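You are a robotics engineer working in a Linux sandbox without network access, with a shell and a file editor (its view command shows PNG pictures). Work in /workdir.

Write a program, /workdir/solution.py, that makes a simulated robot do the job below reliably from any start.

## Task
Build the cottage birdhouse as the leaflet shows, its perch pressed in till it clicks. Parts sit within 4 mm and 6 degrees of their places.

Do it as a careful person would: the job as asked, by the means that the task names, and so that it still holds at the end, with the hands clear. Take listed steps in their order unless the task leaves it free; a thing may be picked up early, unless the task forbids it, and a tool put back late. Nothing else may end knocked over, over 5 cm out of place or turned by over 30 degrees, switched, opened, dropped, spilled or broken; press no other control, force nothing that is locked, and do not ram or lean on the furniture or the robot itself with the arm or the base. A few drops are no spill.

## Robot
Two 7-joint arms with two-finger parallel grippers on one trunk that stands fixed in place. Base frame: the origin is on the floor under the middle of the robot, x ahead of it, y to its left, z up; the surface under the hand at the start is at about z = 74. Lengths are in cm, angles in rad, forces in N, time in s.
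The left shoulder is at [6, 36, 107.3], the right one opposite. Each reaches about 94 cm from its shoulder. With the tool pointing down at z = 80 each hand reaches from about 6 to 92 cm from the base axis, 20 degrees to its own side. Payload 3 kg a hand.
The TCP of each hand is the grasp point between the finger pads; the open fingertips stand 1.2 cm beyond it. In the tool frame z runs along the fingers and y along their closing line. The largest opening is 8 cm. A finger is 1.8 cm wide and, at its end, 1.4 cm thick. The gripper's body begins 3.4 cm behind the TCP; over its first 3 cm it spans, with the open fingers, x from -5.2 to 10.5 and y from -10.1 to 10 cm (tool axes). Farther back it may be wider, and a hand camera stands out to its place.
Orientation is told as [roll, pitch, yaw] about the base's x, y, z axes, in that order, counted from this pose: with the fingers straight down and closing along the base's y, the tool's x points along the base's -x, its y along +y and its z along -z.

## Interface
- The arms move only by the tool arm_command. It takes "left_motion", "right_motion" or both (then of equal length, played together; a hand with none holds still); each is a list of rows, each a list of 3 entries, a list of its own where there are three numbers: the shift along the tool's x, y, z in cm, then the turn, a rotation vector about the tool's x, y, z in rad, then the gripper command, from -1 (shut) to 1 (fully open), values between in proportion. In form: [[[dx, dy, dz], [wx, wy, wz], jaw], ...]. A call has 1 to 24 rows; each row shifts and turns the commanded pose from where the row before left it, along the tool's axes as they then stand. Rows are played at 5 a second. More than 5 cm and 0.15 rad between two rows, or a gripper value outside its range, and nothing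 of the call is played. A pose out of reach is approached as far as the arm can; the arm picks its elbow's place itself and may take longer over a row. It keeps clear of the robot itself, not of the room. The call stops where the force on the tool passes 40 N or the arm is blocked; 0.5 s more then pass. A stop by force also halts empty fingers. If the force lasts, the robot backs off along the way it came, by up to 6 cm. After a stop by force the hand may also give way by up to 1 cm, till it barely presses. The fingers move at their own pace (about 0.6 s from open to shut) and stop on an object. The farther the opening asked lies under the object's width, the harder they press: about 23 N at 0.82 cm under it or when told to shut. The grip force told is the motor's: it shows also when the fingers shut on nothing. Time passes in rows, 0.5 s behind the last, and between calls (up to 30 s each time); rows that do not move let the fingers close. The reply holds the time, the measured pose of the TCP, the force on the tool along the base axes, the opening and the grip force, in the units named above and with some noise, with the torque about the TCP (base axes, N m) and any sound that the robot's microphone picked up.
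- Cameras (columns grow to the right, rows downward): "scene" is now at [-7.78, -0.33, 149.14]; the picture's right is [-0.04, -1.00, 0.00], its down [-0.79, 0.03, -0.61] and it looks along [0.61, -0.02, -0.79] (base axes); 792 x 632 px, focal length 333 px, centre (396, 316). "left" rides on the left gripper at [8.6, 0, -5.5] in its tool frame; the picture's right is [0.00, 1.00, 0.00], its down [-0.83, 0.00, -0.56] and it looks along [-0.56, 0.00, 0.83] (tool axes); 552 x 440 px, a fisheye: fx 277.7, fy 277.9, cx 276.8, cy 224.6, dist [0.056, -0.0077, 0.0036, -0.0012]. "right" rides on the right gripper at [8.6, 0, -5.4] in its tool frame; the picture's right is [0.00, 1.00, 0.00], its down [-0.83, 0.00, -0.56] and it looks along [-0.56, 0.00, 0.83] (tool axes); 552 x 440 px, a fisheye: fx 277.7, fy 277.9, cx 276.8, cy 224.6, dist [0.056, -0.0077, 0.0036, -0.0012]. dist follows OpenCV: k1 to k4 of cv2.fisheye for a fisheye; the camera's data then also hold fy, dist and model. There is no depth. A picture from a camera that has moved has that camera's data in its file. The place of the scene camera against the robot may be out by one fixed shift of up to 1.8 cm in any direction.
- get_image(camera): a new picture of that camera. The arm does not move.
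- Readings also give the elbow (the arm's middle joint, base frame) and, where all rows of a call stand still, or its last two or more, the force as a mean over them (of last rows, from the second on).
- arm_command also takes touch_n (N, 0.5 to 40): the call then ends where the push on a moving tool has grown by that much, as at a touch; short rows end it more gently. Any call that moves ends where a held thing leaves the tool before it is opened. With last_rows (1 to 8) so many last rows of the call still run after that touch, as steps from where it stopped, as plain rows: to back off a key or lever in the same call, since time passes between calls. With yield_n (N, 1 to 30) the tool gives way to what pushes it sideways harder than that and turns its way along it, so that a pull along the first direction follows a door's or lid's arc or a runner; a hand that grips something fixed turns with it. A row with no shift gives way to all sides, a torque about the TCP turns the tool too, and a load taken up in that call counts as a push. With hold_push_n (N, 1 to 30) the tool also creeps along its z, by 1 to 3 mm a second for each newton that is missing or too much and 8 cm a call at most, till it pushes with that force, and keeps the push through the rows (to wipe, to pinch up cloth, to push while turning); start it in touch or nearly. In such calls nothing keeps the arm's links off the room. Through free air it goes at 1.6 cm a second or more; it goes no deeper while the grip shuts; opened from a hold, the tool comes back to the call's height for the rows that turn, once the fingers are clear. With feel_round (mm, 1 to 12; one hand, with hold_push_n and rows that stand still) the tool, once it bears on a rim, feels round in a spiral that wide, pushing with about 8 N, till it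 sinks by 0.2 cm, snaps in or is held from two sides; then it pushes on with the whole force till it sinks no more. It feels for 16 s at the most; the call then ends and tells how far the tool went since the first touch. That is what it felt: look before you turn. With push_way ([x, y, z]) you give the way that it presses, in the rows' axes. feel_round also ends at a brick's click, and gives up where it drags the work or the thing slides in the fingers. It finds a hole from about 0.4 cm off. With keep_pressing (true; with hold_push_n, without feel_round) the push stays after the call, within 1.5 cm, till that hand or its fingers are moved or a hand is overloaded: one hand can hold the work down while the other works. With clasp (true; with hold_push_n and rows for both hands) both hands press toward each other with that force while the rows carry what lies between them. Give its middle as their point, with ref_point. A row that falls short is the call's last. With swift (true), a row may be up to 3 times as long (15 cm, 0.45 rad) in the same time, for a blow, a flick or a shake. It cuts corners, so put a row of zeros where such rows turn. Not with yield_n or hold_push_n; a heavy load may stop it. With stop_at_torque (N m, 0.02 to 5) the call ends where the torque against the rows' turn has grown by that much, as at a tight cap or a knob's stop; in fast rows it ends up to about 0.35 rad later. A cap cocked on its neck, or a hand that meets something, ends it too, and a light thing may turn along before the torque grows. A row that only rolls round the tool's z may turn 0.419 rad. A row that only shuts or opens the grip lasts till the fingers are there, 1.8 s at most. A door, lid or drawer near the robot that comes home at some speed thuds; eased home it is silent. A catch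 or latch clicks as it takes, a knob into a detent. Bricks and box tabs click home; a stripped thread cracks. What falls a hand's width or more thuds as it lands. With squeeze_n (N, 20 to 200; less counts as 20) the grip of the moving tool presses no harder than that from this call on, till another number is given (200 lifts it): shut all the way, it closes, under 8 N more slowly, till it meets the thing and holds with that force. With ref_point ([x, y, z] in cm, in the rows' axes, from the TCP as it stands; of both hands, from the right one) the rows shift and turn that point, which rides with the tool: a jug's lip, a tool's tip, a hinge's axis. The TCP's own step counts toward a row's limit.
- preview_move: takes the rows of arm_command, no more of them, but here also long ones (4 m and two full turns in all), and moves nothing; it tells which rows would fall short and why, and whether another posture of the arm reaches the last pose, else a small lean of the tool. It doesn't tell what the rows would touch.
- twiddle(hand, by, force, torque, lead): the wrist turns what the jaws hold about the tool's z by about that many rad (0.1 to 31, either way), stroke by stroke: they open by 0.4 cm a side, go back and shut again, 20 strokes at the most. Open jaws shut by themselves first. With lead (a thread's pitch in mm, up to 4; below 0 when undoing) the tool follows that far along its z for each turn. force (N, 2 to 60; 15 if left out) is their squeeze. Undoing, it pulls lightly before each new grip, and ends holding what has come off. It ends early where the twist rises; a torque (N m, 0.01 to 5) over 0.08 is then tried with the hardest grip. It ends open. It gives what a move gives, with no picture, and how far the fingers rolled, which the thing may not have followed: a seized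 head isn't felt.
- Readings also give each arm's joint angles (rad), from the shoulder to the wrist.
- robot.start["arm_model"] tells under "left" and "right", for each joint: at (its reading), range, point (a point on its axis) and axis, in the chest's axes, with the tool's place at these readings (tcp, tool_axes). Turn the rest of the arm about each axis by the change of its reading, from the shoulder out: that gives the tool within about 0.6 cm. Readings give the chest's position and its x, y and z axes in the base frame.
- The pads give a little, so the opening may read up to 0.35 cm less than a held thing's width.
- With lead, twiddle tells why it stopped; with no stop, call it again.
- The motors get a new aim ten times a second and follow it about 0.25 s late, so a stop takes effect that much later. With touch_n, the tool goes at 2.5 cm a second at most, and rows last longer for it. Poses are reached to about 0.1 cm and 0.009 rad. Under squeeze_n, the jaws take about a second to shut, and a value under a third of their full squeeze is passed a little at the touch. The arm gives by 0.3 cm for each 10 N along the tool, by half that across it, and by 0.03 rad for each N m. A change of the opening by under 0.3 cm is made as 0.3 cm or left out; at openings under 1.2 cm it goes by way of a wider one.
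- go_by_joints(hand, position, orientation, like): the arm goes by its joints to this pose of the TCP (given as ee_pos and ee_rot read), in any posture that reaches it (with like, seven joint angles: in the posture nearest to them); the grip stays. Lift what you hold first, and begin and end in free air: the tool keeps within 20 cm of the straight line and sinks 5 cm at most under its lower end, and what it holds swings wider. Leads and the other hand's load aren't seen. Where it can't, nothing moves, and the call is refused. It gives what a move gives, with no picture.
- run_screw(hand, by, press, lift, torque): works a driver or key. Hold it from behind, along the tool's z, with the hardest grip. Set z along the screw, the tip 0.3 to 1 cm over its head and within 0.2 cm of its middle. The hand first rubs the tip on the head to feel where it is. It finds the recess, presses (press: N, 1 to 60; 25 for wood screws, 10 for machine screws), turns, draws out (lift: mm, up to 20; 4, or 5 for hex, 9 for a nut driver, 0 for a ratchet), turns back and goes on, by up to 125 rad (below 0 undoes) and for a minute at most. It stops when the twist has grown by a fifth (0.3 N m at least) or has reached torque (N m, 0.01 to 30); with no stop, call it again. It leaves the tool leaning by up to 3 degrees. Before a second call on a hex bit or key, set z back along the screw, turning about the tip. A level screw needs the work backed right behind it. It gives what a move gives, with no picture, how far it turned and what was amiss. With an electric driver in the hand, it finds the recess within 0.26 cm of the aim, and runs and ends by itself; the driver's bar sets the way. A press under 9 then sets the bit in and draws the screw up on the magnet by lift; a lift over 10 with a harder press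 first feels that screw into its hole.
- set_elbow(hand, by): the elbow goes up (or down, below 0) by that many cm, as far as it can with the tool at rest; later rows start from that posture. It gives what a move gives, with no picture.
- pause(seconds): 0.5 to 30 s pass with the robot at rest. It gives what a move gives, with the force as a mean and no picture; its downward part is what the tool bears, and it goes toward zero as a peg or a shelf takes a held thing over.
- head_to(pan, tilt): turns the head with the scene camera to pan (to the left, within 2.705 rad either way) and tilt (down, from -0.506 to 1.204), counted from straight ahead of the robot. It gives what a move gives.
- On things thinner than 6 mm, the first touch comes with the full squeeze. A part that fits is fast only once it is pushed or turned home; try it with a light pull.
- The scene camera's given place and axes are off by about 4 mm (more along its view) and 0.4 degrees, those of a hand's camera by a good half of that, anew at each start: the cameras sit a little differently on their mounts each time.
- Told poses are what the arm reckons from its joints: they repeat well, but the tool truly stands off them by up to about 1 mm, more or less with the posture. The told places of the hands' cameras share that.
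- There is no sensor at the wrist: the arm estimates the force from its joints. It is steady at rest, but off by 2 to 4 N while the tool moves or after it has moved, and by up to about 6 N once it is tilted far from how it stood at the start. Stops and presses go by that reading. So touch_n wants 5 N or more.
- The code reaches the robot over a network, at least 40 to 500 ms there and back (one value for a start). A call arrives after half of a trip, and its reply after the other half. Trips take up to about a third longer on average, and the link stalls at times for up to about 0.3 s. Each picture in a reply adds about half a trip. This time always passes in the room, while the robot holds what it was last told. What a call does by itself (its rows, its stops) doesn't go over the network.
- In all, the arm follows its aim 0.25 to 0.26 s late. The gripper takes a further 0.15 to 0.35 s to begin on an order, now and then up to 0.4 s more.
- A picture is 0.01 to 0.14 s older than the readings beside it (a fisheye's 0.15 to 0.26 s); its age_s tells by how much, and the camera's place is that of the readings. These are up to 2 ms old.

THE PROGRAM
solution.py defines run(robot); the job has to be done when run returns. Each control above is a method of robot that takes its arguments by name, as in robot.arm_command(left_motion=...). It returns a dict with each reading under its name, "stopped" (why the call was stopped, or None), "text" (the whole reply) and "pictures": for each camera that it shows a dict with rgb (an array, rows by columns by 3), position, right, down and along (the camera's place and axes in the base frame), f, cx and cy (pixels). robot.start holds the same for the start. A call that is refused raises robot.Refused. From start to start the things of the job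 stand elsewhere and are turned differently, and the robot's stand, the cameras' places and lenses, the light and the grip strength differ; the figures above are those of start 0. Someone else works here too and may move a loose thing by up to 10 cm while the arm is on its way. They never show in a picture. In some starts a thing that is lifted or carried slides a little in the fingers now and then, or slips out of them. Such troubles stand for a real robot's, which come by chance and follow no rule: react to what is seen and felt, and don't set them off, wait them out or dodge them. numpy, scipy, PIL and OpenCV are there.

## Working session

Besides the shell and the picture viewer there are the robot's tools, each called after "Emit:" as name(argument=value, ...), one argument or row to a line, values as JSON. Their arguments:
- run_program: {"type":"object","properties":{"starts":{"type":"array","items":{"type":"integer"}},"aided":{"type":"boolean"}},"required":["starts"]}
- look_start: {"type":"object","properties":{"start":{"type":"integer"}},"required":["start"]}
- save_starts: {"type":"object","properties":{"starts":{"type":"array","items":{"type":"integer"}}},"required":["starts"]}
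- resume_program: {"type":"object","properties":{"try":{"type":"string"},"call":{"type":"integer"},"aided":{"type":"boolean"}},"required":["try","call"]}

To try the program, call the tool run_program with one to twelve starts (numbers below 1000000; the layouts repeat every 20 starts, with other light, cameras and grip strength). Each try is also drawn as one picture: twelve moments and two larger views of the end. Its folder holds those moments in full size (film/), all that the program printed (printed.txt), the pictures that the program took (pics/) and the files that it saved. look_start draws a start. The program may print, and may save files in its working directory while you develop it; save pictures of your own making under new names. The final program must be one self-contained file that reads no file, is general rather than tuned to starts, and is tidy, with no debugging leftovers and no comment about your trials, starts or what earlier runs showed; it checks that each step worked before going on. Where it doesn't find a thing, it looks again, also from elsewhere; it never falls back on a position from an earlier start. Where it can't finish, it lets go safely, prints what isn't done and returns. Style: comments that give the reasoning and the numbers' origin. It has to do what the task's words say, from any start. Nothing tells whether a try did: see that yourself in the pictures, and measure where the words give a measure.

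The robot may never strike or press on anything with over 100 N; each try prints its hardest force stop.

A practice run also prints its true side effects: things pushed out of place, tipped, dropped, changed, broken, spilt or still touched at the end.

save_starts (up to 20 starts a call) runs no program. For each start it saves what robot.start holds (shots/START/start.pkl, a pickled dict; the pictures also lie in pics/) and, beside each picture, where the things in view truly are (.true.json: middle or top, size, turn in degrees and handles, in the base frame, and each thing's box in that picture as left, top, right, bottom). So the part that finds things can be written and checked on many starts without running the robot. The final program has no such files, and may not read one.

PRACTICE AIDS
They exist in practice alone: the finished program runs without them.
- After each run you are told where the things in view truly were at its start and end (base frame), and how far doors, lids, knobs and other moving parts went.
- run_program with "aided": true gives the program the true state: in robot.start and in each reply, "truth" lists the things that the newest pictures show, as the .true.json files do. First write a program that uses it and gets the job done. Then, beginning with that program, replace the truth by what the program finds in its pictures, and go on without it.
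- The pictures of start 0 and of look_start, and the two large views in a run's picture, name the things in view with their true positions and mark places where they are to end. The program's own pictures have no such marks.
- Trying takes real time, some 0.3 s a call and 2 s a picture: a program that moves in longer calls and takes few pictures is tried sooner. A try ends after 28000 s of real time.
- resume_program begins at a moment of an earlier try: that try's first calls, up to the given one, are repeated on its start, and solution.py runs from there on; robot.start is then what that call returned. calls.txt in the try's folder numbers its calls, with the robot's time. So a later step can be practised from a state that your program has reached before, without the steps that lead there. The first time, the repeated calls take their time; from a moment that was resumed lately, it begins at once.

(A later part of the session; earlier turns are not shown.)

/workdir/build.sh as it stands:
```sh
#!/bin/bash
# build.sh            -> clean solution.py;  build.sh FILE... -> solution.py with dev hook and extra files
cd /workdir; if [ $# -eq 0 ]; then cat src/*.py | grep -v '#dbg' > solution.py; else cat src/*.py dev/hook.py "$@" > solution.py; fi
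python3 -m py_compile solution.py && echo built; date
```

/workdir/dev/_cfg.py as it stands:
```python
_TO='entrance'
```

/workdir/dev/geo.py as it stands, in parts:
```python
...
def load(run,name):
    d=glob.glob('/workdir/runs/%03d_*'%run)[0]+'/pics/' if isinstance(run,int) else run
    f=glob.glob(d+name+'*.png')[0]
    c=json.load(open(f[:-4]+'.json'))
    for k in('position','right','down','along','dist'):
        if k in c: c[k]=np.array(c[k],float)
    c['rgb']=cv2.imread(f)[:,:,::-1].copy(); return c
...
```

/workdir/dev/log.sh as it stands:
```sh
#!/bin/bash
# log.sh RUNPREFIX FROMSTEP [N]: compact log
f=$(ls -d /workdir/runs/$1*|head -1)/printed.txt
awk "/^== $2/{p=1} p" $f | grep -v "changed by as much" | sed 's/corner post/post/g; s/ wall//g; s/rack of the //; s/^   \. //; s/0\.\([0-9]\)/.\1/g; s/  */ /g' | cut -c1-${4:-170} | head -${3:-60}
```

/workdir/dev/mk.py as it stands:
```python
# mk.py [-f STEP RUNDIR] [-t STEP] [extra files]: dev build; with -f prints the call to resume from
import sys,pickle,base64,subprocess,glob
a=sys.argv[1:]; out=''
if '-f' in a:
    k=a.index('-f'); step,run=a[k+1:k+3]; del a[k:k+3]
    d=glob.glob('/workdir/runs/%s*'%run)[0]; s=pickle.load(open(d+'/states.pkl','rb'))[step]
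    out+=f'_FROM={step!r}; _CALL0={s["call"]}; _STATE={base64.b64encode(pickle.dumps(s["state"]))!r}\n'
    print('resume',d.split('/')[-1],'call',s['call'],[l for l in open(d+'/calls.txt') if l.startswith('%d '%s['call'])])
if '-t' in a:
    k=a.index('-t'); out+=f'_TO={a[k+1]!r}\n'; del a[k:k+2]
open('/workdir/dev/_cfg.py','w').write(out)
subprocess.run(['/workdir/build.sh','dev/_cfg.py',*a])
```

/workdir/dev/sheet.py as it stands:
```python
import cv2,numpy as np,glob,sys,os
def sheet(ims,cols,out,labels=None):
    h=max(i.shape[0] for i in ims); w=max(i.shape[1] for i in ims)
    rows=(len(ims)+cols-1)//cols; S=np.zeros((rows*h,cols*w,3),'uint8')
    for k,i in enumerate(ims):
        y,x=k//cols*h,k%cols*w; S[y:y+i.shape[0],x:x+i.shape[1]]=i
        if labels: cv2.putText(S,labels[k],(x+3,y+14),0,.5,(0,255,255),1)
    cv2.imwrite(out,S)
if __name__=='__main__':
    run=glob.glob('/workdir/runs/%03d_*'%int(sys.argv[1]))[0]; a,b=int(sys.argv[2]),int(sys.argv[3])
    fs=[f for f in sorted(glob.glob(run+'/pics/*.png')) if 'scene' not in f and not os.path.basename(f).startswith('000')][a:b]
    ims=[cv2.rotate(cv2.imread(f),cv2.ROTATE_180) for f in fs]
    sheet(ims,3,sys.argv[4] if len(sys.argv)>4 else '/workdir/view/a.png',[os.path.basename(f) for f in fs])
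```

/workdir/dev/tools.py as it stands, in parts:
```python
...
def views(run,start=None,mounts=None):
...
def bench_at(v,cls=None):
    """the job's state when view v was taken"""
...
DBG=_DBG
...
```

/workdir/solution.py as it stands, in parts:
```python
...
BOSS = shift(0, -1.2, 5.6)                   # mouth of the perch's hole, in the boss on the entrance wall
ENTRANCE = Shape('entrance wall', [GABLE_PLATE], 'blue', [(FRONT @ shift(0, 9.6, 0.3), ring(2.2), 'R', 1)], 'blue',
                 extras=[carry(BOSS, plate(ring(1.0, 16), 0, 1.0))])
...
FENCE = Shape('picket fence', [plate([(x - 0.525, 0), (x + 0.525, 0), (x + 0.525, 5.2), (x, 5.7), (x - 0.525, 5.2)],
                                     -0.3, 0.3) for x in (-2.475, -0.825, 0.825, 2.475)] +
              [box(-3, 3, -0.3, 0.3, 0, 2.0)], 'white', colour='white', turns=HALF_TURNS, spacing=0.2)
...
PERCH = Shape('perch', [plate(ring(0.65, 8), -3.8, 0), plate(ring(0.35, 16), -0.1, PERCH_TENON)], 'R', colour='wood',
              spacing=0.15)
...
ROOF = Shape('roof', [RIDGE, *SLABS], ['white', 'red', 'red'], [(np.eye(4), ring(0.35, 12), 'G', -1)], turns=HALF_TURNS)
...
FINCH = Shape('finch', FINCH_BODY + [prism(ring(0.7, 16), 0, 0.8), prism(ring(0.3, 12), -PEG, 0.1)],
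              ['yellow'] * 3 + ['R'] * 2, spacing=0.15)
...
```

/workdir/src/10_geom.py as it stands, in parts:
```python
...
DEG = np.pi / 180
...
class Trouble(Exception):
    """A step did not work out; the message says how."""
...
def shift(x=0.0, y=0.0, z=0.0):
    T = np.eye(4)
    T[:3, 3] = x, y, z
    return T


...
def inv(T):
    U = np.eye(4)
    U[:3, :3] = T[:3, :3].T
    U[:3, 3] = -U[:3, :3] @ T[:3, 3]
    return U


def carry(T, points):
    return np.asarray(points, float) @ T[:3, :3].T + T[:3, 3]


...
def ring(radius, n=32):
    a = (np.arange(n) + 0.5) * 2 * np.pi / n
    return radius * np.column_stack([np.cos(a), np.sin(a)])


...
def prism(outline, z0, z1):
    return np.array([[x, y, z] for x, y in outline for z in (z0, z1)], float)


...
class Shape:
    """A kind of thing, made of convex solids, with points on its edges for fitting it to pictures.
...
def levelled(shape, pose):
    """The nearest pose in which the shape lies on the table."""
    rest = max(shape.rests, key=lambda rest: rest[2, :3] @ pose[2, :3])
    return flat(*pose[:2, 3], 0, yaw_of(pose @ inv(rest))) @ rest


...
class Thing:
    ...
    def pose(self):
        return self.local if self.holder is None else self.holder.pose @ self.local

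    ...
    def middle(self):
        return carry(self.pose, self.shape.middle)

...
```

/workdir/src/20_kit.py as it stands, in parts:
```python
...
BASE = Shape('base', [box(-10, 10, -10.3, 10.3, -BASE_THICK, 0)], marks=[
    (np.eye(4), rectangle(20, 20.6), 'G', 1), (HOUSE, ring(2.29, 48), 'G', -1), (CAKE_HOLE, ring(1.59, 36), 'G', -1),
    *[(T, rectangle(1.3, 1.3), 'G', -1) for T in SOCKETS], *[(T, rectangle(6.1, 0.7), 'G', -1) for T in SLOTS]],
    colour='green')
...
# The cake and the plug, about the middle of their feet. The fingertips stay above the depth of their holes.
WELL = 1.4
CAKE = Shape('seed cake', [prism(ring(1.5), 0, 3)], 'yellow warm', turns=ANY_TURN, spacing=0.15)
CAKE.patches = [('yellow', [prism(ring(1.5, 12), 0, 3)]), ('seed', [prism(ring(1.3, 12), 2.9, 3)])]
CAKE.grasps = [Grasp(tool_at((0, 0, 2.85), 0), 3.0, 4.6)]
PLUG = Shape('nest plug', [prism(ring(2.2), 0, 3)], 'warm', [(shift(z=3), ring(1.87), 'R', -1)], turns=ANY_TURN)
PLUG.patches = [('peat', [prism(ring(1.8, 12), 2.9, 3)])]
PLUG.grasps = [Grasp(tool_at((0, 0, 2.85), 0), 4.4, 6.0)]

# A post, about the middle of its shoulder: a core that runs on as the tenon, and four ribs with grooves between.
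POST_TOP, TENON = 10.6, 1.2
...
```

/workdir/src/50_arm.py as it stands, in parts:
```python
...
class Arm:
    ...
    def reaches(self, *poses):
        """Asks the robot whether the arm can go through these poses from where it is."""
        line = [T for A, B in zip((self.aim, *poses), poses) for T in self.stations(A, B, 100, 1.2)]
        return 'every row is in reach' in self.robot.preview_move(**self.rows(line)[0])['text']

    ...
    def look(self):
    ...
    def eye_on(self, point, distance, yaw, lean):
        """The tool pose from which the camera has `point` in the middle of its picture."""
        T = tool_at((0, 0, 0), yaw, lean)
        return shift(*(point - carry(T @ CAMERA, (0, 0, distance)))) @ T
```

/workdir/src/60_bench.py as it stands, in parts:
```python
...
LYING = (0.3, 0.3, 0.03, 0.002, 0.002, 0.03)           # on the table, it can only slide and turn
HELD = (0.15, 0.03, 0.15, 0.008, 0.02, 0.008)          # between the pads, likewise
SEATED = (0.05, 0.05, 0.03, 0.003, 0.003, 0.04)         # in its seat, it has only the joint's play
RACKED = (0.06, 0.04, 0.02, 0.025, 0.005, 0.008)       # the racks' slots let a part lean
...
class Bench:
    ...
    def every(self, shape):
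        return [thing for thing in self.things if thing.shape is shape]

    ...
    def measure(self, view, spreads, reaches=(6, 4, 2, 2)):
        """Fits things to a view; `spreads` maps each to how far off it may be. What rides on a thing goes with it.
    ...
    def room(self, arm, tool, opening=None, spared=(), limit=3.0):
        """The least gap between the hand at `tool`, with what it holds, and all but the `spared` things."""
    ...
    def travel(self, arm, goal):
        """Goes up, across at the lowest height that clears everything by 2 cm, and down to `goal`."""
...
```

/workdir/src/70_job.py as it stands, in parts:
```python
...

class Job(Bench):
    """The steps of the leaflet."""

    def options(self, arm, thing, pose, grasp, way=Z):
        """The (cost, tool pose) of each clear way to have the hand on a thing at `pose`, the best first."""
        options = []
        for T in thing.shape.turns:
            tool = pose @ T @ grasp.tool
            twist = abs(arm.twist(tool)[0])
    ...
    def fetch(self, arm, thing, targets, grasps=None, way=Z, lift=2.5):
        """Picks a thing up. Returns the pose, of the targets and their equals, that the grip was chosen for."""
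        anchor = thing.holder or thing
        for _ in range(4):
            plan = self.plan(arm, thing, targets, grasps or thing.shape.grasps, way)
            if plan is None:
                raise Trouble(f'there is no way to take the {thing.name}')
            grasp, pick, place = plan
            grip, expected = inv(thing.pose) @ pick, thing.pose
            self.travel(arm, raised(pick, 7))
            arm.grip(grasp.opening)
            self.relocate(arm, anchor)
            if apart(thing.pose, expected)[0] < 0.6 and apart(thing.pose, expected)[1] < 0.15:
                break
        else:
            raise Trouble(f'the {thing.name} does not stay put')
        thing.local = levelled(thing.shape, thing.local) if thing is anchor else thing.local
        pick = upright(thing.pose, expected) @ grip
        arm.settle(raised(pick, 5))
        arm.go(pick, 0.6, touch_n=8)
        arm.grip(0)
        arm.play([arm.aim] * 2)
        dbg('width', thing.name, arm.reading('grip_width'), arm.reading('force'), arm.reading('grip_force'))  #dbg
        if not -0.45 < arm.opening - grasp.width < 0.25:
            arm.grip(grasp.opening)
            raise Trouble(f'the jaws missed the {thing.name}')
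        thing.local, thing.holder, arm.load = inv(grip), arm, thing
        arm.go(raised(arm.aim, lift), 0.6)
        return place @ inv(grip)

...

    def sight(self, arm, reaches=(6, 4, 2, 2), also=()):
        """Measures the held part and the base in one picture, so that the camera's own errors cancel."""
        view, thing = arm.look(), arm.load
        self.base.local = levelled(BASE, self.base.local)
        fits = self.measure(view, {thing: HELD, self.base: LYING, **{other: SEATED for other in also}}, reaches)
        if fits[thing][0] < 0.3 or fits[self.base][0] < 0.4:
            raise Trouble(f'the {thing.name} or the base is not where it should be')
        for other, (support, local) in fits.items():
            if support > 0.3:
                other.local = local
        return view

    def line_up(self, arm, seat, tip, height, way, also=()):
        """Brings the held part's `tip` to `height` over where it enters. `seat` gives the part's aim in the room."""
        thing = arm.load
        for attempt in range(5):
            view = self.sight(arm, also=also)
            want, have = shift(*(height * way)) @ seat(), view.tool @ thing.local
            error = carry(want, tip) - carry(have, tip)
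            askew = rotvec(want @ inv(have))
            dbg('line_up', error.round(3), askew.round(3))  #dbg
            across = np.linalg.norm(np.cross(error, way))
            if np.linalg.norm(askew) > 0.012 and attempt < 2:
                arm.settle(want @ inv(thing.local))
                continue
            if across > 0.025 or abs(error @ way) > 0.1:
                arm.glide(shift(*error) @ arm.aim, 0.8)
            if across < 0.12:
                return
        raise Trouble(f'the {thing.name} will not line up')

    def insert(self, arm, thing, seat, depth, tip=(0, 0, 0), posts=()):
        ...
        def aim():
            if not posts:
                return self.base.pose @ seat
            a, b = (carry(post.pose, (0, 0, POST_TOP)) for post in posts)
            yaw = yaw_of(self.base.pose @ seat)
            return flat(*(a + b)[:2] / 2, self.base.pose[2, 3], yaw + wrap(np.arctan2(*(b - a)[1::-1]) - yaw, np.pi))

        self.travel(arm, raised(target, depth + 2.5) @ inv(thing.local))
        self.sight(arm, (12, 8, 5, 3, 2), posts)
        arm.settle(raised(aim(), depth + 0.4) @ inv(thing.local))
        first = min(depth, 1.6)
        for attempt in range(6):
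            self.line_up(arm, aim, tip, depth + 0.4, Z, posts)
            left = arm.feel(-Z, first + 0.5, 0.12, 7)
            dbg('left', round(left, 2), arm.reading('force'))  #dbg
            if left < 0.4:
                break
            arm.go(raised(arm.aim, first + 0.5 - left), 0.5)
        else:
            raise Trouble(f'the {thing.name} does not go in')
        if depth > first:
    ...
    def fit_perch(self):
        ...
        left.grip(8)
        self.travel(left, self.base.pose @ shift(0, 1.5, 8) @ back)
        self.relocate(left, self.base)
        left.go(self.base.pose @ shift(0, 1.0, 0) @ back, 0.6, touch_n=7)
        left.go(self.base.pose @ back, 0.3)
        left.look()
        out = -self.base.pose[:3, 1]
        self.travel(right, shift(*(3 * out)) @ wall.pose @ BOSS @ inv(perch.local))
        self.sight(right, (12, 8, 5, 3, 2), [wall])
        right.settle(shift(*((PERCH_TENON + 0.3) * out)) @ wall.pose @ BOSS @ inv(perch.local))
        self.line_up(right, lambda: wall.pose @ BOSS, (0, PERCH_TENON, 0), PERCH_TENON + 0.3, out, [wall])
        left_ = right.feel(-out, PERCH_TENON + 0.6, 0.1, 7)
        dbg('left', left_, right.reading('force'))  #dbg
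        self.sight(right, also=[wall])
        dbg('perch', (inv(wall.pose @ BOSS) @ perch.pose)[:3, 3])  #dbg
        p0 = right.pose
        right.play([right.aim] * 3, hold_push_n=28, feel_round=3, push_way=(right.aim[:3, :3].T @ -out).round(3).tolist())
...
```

View /workdir/view/a.png

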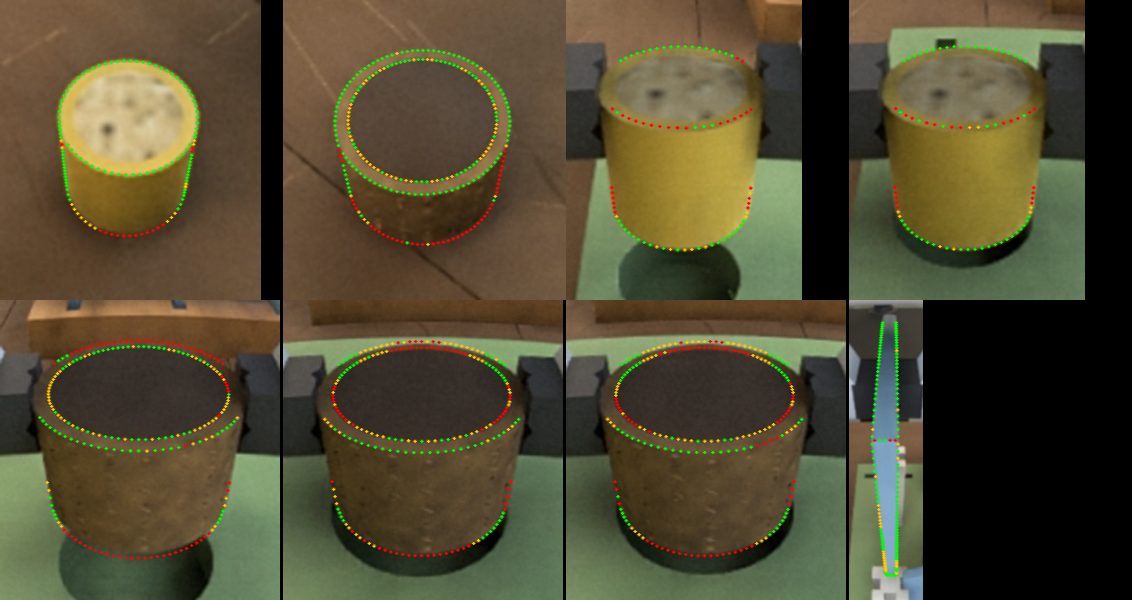

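```bash
cd /workdir/dev; python3 - <<'E'
from tools import *
import tools
V=views(13); V2=views(12); tools.dbg=lambda *a:0
for c in (0.01,.1,.15,.2,.3):
  for cz in (c,2*c):
    cyl=lambda r:[np.vstack([prism(ring(r),cz,3),prism(ring(r-c),0,cz)])]
    sh={'seed cake':Shape('c',cyl(1.5),'yellow warm',spacing=.15),'nest plug':Shape('p',cyl(2.2),'warm',[(shift(z=3),ring(1.87),'R',-1)])}
    o=[]
    for n in (12,13,16,17):
        loc=bench_at(V[12 if n<15 else 16]).right.load.local
        v=V[n]; b=bench_at(v); t=v.arm.load; t.local=loc; t.shape=sh[t.name]
        f=b.measure(v,{t:HELD},(8,5,3,2,2)); o.append('%.2f %s'%(f[t][0],DBG['x'][[0,2,4,6]].round(2)))
    print(c,cz,*o)
E
```

```text
0.01 0.01 0.58 [-0.08  0.04  0.   -0.12] 0.72 [-0.1   0.04  0.01 -0.15] 0.69 [ 0.1  -0.06 -0.   -0.39] 0.87 [-0.02 -0.01 -0.02 -0.36]
0.01 0.02 0.60 [-0.06  0.04  0.   -0.09] 0.72 [-0.1   0.04  0.01 -0.14] 0.68 [ 0.1  -0.06 -0.   -0.4 ] 0.88 [-0.01 -0.01 -0.02 -0.35]
0.1 0.1 0.95 [ 0.02  0.01 -0.01  0.06] 0.97 [ 0.01  0.02 -0.01  0.04] 0.77 [ 0.08 -0.05 -0.   -0.44] 0.94 [ 0.04 -0.04 -0.01 -0.22]
0.1 0.2 0.85 [ 0.1  -0.03 -0.    0.2 ] 0.95 [ 0.09 -0.02 -0.    0.18] 0.73 [ 0.15 -0.1  -0.   -0.23] 0.95 [ 0.09 -0.06 -0.01 -0.12]
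0.15 0.15 0.97 [ 0.07 -0.01 -0.    0.15] 1.00 [ 0.06 -0.01 -0.    0.14] 0.82 [ 0.09 -0.06 -0.   -0.41] 0.98 [ 0.07 -0.05 -0.01 -0.16]
0.15 0.3 0.93 [ 0.12 -0.04  0.    0.23] 0.96 [ 0.12 -0.04 -0.    0.24] 0.77 [ 0.15 -0.1  -0.   -0.24] 0.96 [ 0.14 -0.09 -0.01 -0.06]
0.2 0.2 0.97 [ 0.12 -0.04  0.    0.22] 1.00 [ 0.12 -0.04 -0.    0.2 ] 0.83 [ 0.14 -0.09 -0.   -0.28] 0.98 [ 0.11 -0.07 -0.01 -0.1 ]
0.2 0.4 0.78 [ 0.16 -0.06  0.    0.27] 0.87 [ 0.17 -0.06  0.    0.27] 0.75 [ 0.19 -0.12  0.   -0.1 ] 0.93 [ 0.18 -0.11 -0.   -0.  ]
0.3 0.3 0.97 [ 0.21 -0.08  0.01  0.28] 0.97 [ 0.2  -0.08  0.01  0.27] 0.81 [ 0.22 -0.13 -0.    0.01] 0.96 [ 0.19 -0.12 -0.    0.02]
0.3 0.6 0.67 [ 0.24 -0.1   0.01  0.38] 0.71 [ 0.26 -0.11  0.01  0.41] 0.62 [ 0.24 -0.15 -0.    0.1 ] 0.77 [ 0.23 -0.14  0.    0.05]
```

```bash
cd /workdir && python3 - <<'E'
p='src/20_kit.py'; s=open(p).read()
s=s.replace('''WELL = 1.4
''','''WELL = 1.4


def stub(radius):
    """A cylinder 3 cm high with a chamfer of 1 mm at its foot."""
    return [np.vstack([prism(ring(radius), 0.1, 3), prism(ring(radius - 0.1), 0, 0.1)])]


''')
s=s.replace("[prism(ring(1.5), 0, 3)], 'yellow warm'","stub(1.5), 'yellow warm'").replace("[prism(ring(2.2), 0, 3)], 'warm'","stub(2.2), 'warm'").replace("ring(1.87)","ring(1.85)")
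open(p,'w').write(s)
p='src/60_bench.py'; s=open(p).read()
s=s.replace("HELD = (0.15, 0.03, 0.15, 0.008, 0.02, 0.008)          # between the pads, likewise\n","SLID = (0.3, 0.03, 0.3, 0.008, 0.04, 0.008)            # between the pads, likewise\nHELD = (0.05, 0.03, 0.03, 0.008, 0.005, 0.008)         # if it has not slid, it sits much as it was gripped\n")
open(p,'w').write(s)
p='src/70_job.py'; s=open(p).read()
i=s.index("    def sight("); j=s.index("    def line_up(")
s=s[:i]+'''    def sight(self, arm, also=()):
        """Measures the held part and the base in one picture, so that the camera's own errors cancel."""
        view, thing = arm.look(), arm.load
        self.base.local, thing.local = levelled(BASE, self.base.local), thing.seat
        fits = self.measure(view, {thing: SLID, self.base: LYING}, (14, 9, 5, 3, 2))
        self.base.local, slid = levelled(BASE, fits[self.base][1]), fits[thing][1]
        # One picture tells depth poorly, so small changes in the grip are not believed in full.
        if np.linalg.norm(carry(slid, thing.shape.corners) - carry(thing.seat, thing.shape.corners), axis=1).max() > 0.25:
            thing.local = thing.seat = slid
        for other in also:
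            other.local = other.seat
        fits = self.measure(view, {thing: HELD, self.base: LYING, **dict.fromkeys(also, SEATED)}, (4, 3, 2, 2))
        if fits[thing][0] < 0.3 or fits[self.base][0] < 0.4:
            raise Trouble(f'the {thing.name} or the base is not where it should be')
        for other, (support, local) in fits.items():
            if support > 0.3:
                other.local = local
        return view

'''+s[j:]
s=s.replace("self.sight(arm, (12, 8, 5, 3, 2), posts)","self.sight(arm, posts)").replace("self.sight(right, (12, 8, 5, 3, 2), [wall])","self.sight(right, [wall])")
s=s.replace("        thing.local, thing.holder, arm.load = inv(grip), arm, thing\n","        thing.local = thing.seat = inv(grip)\n        thing.holder, arm.load = arm, thing\n")
s=s.replace('''        for attempt in range(6):
            self.line_up(arm, aim, tip, depth + 0.4, Z, posts)''','''        for x, y in NUDGES:
            self.line_up(arm, lambda: aim() @ shift(x, y), tip, depth + 0.4, Z, posts)''')
s=s.replace('''class Job(Bench):''','''# Where a part does not go in at the measured place, it is tried beside it, by about the joint's play and then twice that.
NUDGES = [(0, 0), (0, 0)] + [(r * x, r * y) for r in (0.08, 0.16) for x, y in ((0, 1), (0, -1), (1, 0), (-1, 0))]


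class Job(Bench):''')
open(p,'w').write(s)
E
python3 dev/mk.py -f gable 013 -t entrance
```

```text
built
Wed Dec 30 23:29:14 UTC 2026
resume 013_start6 call 302 ['302 442.3 s pause\n']
```

Emit:
resume_program(
  try="013_start6",
  call=302,
)

```text
start 6: the program ran to its end; ended at 663 s after 135 calls; force stops 0; side effects: none; picture: runs/014_start6/film.png
truly, at the start (base frame, cm): birdhouse base middle [57.9, 8.6, 75.1], turned -93.0 degrees; nest plug middle [53.3, -47.2, 75.5], turned -28.0 degrees; seed cake middle [43.9, -45.5, 75.5], turned -138.0 degrees; corner post middle [50.7, 44.5, 80.8], turned -83.0 degrees; corner post middle [56.4, 45.3, 80.8], turned -83.0 degrees; corner post middle [62.2, 46.0, 80.8], turned -83.0 degrees; corner post middle [67.9, 46.7, 80.8], turned -83.0 degrees; window wall middle [56.8, 31.2, 80.3], turned -89.0 degrees; window wall middle [62.8, 31.4, 80.3], turned -89.0 degrees; entrance wall middle [68.4, 31.5, 82.9], turned -89.0 degrees; gable wall middle [74.6, 31.6, 82.9], turned -89.0 degrees; picket fence middle [44.0, -19.2, 77.4], turned -91.0 degrees; picket fence middle [49.2, -19.2, 77.4], turned -91.0 degrees; birdhouse roof middle [72.2, -17.8, 79.0], turned -109.0 degrees; carved finch middle [53.6, -28.5, 74.9], turned 58.0 degrees; perch middle [53.2, -5.2, 74.6], turned -65.0 degrees
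truly, at the end (base frame, cm): birdhouse base middle [57.9, 8.6, 75.1], turned -90.0 degrees; nest plug middle [60.4, 8.6, 76.3], turned 21.0 degrees; seed cake middle [50.2, 8.5, 76.3], turned -92.0 degrees; corner post middle [55.4, 14.1, 80.8], turned 180.0 degrees; corner post middle [55.4, 3.1, 80.8], turned -180.0 degrees; corner post middle [65.4, 14.1, 80.8], turned 180.0 degrees; corner post middle [65.4, 3.1, 80.8], turned 180.0 degrees; window wall middle [60.5, 3.1, 81.7], turned 180.0 degrees; window wall middle [60.4, 14.1, 81.7], turned 0.0 degrees; entrance wall middle [54.9, 8.6, 84.3], turned -90.0 degrees; gable wall middle [65.4, 8.5, 84.3], turned -89.0 degrees; picket fence middle [44.0, -19.2, 77.4], turned -91.0 degrees; picket fence middle [49.2, -19.2, 77.4], turned -91.0 degrees; birdhouse roof middle [72.2, -17.8, 79.0], turned -109.0 degrees; carved finch middle [53.6, -28.5, 74.9], turned 58.0 degrees; perch middle [53.2, -5.2, 74.6], turned -65.0 degrees
.00 r 0 0 0
   . fit 12 | base 1.00 0.04 -0.00 -0.00 r 0 0 -4 | window wall 0.92 -0.01 0.01 0.00 r 0 0 1 | window wall 1.00 -0.03 0.02 0.01 r 0 -1 2 | gable wall 0.99 -0.01 0.01 0.01 r 0 0 20 | corner post 1.00 -0.01 0.01 0.00 r 0 0 -11 | corner post 0.72 0.01 -0.01 -0.01 r 0 0 9 | corner post 0.93 0.01 -0.01 -0.00 r 0 0 5 | corner post 0.89 0.02 -0.02 -0.02 r 0 1 -6 | seed cake 0.00 0.00 0.00 0.00 r 0 0 0 | nest plug 0.95 0.02 0.00 0.02 r 0 0 -1
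== entrance call 404 clock 607.5 553.8 cpu 5
   . fit 13 | rack of the walls 0.87 0.12 0.06 0.02 r 0 0 -1 | entrance wall 1.00 0.00 -0.00 0.00 r 0 0 0
   . fit 13 | rack of the walls 0.87 -0.01 0.01 0.02 r 0 0 0 | entrance wall 1.00 0.00 -0.00 -0.00 r 0 0 0
   . width entrance wall 0.6 [0.  0.5 0.6] 31.6
   . fit 14 | entrance wall 1.00 -0.12 0.02 -0.00 r 2 5 0 | base 1.00 -0.02 0.08 -0.01 r 0 0 0
   . fit 14 | entrance wall 0.96 -0.03 0.02 -0.01 r 2 -1 0 | base 1.00 0.00 -0.00 -0.01 r 0 0 0 | corner post 0.00 0.00 0.00 0.00 r 0 0 0 | corner post 1.00 0.02 0.00 -0.00 r 0 0 -1
   . fit 15 | entrance wall 0.99 -0.13 0.02 0.00 r 2 13 0 | base 1.00 0.00 0.01 -0.01 r 0 0 0
   . fit 15 | entrance wall 0.93 -0.01 0.02 -0.00 r 2 0 0 | base 1.00 0.00 0.00 -0.01 r 0 0 0 | corner post 0.20 0.00 0.01 -0.00 r 0 0 1 | corner post 1.00 -0.00 0.01 -0.00 r 0 0 -6
   . line_up [-0.006 -0.049  0.023] [-0.    -0.001  0.003]
   . left 0.03 [ 1.   0.7 -0.1]
   . left -0.02 [ 0.2 -0.6  0.2]
   . left 0.12 [0.1 1.4 3.8]
   . rel [ 0.084 -0.014 -0.002]
   . fit 16 | base 1.00 0.01 -0.02 0.03 r -1 0 0 | window wall 0.93 -0.00 0.00 -0.00 r 0 0 0 | window wall 0.99 -0.00 -0.00 -0.00 r 0 0 0 | entrance wall 0.96 0.00 0.00 0.00 r 0 0 0 | gable wall 0.88 0.00 -0.00 0.00 r 0 0 0 | corner post 0.85 -0.00 0.00 0.00 r 0 0 0 | corner post 0.89 0.00 0.00 0.00 r 0 0 0 | corner post 0.78 -0.00 -0.00 -0.00 r 0 0 0 | corner post 0.91 0.00 -0.00 -0.00 r 0 0 0 | seed cake 0.97 0.00 -0.00 0.00 r 0 0 0 | nest plug 0.94 0.00 0.00 0.00 r 0 0 0
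   . fit 16 | base 1.00 0.00 0.00 0.01 r 0 0 0 | window wall 0.95 -0.02 0.01 -0.00 r 0 0 -1 | window wall 0.99 -0.01 -0.01 -0.01 r 0 0 3 | entrance wall 0.98 0.01 0.00 0.00 r 0 0 0 | gable wall 0.74 0.01 0.01 0.01 r 0 0 16 | corner post 0.95 -0.01 0.03 0.00 r 0 0 -16 | corner post 0.95 -0.02 0.00 -0.00 r 0 1 42 | corner post 0.80 -0.01 -0.01 -0.00 r 0 0 13 | corner post 1.00 0.02 0.00 -0.00 r 0 0 0 | seed cake 0.99 -0.00 -0.01 0.00 r 0 0 0 | nest plug 0.94 0.00 0.01 0.00 r 0 0 0
== perch call 436 clock 661.0 609.7 cpu 7
```

```bash
cd /workdir && dev/log.sh 014 gable 200 | grep -E "==|line_up|left|rel" ; cat > dev/e4.py <<'E'
def _survey(self):
    R=self.right; self.travel(self.left,self.left.lookout)
    def shot(p,d,yaw,lean):
        for e in (0,3,6):
            T=R.eye_on(np.array(p),d+e,yaw*DEG,lean*DEG)
            if self.room(R,T)>1.2 and R.reaches(T):
                self.travel(R,T); v=R.look(); print('shot',v.n,p,d+e,yaw,lean); return
        print('skip',p,yaw,lean)
    b=(self.every(ENTRANCE)[0].pose@BOSS)[:3,3].round(1)
    for a in ((13,0,-45),(13,35,-35),(13,-30,-35),(14,0,-10),(15,80,-20)): shot(b,*a)
    for sh,vs in ((PERCH,((14,0,25),(14,90,10),(14,0,-10))),(FINCH,((14,0,30),(14,90,0),(14,170,0),(14,-60,0),(14,20,-10))),(FENCE,((14,0,-25),(14,60,-10),(14,0,25))),(ROOF,((22,-19,-45),(20,-19,-15),(24,70,0),(24,0,30)))):
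        for a in vs: shot(self.every(sh)[0].middle.round(1),*a)
Job.fit_perch=_survey
E
python3 dev/mk.py -f perch 014 -t perch dev/e4.py
```

```text
== gable call 302 clock 442.3 442.3 cpu 1
line_up [.031 .024 .027] [-0. -.001 .005]
left .06 [.5 .3 .4]
left -.03 [ .4 -.2 0. ]
left .12 [.6 .5 3.6]
rel [ .022 -.004 -.004]
== window0 call 340 clock 498.0 443.4 cpu 2
line_up [.07 .011 .019] [-.004 -.003 .003]
left -.01 [ .4 0. -.9]
left .01 [-2.1 .6 -.5]
left .11 [-1.4 -1.1 2.6]
rel [ .051 -.004 -.005]
== window1 call 372 clock 551.7 50.0 cpu 4
line_up [-.022 -.004 -.039] [-.003 .004 .005]
left -.03 [.8 1.4 .8]
left .07 [ 1.5 .9 -.2]
left .17 [.7 1.3 1.2]
rel [.013 .032 .107]
== entrance call 404 clock 607.5 553.8 cpu 5
line_up [-.006 -.049 .023] [-0. -.001 .003]
left .03 [ 1. .7 -.1]
left -.02 [ .2 -.6 .2]
left .12 [.1 1.4 3.8]
rel [ .084 -.014 -.002]
== perch call 436 clock 661.0 609.7 cpu 7
built
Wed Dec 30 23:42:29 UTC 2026
resume 014_start6 call 437 ['437 663.3 s pause\n']
```

Emit:
resume_program(
  try="014_start6",
  call=437,
)

```text
start 6: the program ran to its end; ended at 657 s after 2 calls; force stops 0; side effects: none; picture: runs/015_start6/film.png
truly, at the start (base frame, cm): birdhouse base middle [57.9, 8.6, 75.1], turned -93.0 degrees; nest plug middle [53.3, -47.2, 75.5], turned -28.0 degrees; seed cake middle [43.9, -45.5, 75.5], turned -138.0 degrees; corner post middle [50.7, 44.5, 80.8], turned -83.0 degrees; corner post middle [56.4, 45.3, 80.8], turned -83.0 degrees; corner post middle [62.2, 46.0, 80.8], turned -83.0 degrees; corner post middle [67.9, 46.7, 80.8], turned -83.0 degrees; window wall middle [56.8, 31.2, 80.3], turned -89.0 degrees; window wall middle [62.8, 31.4, 80.3], turned -89.0 degrees; entrance wall middle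 [68.4, 31.5, 82.9], turned -89.0 degrees; gable wall middle [74.6, 31.6, 82.9], turned -89.0 degrees; picket fence middle [44.0, -19.2, 77.4], turned -91.0 degrees; picket fence middle [49.2, -19.2, 77.4], turned -91.0 degrees; birdhouse roof middle [72.2, -17.8, 79.0], turned -109.0 degrees; carved finch middle [53.6, -28.5, 74.9], turned 58.0 degrees; perch middle [53.2, -5.2, 74.6], turned -65.0 degrees
truly, at the end (base frame, cm): birdhouse base middle [57.9, 8.6, 75.1], turned -90.0 degrees; nest plug middle [60.4, 8.6, 76.3], turned 21.0 degrees; seed cake middle [50.2, 8.5, 76.3], turned -92.0 degrees; corner post middle [55.4, 14.0, 80.8], turned 180.0 degrees; corner post middle [55.4, 3.1, 80.8], turned 180.0 degrees; corner post middle [65.4, 14.0, 80.8], turned -180.0 degrees; corner post middle [65.4, 3.0, 80.8], turned 180.0 degrees; window wall middle [57.0, 31.2, 80.3], turned -89.0 degrees; window wall middle [61.3, 18.2, 76.5], turned -43.0 degrees; entrance wall middle [68.4, 31.5, 82.9], turned -89.0 degrees; gable wall middle [65.4, 8.5, 84.3], turned -90.0 degrees; picket fence middle [44.0, -19.2, 77.4], turned -91.0 degrees; picket fence middle [49.2, -19.2, 77.4], turned -91.0 degrees; birdhouse roof middle [72.2, -17.8, 79.0], turned -109.0 degrees; carved finch middle [53.6, -28.5, 74.9], turned 58.0 degrees; perch middle [53.2, -5.2, 74.6], turned -65.0 degrees
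== perch call 437 clock 654.1 654.1 cpu 1
Traceback (most recent call last):
  File "solution.py", line 1349, in _dev_run
    for _, f in steps: f()
                       ~^^
  File "solution.py", line 1342, in f
    action()
    ~~~~~~^^
  File "solution.py", line 1357, in _survey
    R=self.right; self.travel(self.left,self.left.lookout)
                  ~~~~~~~~~~~^^^^^^^^^^^^^^^^^^^^^^^^^^^^^
  File "solution.py", line 1056, in travel
    arm.go(T)
    ~~~~~~^^^
  File "solution.py", line 835, in go
    raise Trouble(f'the {self.side} hand fell {distance:.1f} cm and {angle:.2f} rad short: {stopped}')
<run_path>.Trouble: the left hand fell 11.1 cm and 0.00 rad short: None
```

```bash
cd /workdir/dev; cat ../runs/015*/printed.txt | cut -c1-100 | tr '\n' ';'; python3 - <<'E'
from tools import *
V=views(15)
sheet([cv2.rotate(np.ascontiguousarray(np.clip(v.rgb[70:370,126:426,::-1]*1.2,0,255).astype('uint8')),cv2.ROTATE_180) for v in V],5,'/workdir/view/a.png',[str(v.n) for v in V])
E
```

```text
== perch call 437 clock 654.1 654.1 cpu 1;Traceback (most recent call last):;  File "solution.py", line 1349, in _dev_run;    for _, f in steps: f();                       ~^^;  File "solution.py", line 1342, in f;    action();    ~~~~~~^^;  File "solution.py", line 1357, in _survey;    R=self.right; self.travel(self.left,self.left.lookout);                  ~~~~~~~~~~~^^^^^^^^^^^^^^^^^^^^^^^^^^^^^;  File "solution.py", line 1056, in travel;    arm.go(T);    ~~~~~~^^^;  File "solution.py", line 835, in go;    raise Trouble(f'the {self.side} hand fell {distance:.1f} cm and {angle:.2f} rad short: {stopped};<run_path>.Trouble: the left hand fell 11.1 cm and 0.00 rad short: None;;Traceback (most recent call last):
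  File "<stdin>", line 3, in <module>
  File "/workdir/dev/sheet.py", line 3, in sheet
    h=max(i.shape[0] for i in ims); w=max(i.shape[1] for i in ims)
ValueError: max() iterable argument is empty
```

View /workdir/view/a.png

```text
The path /workdir/view/a.png does not exist. Please provide a valid path.
```

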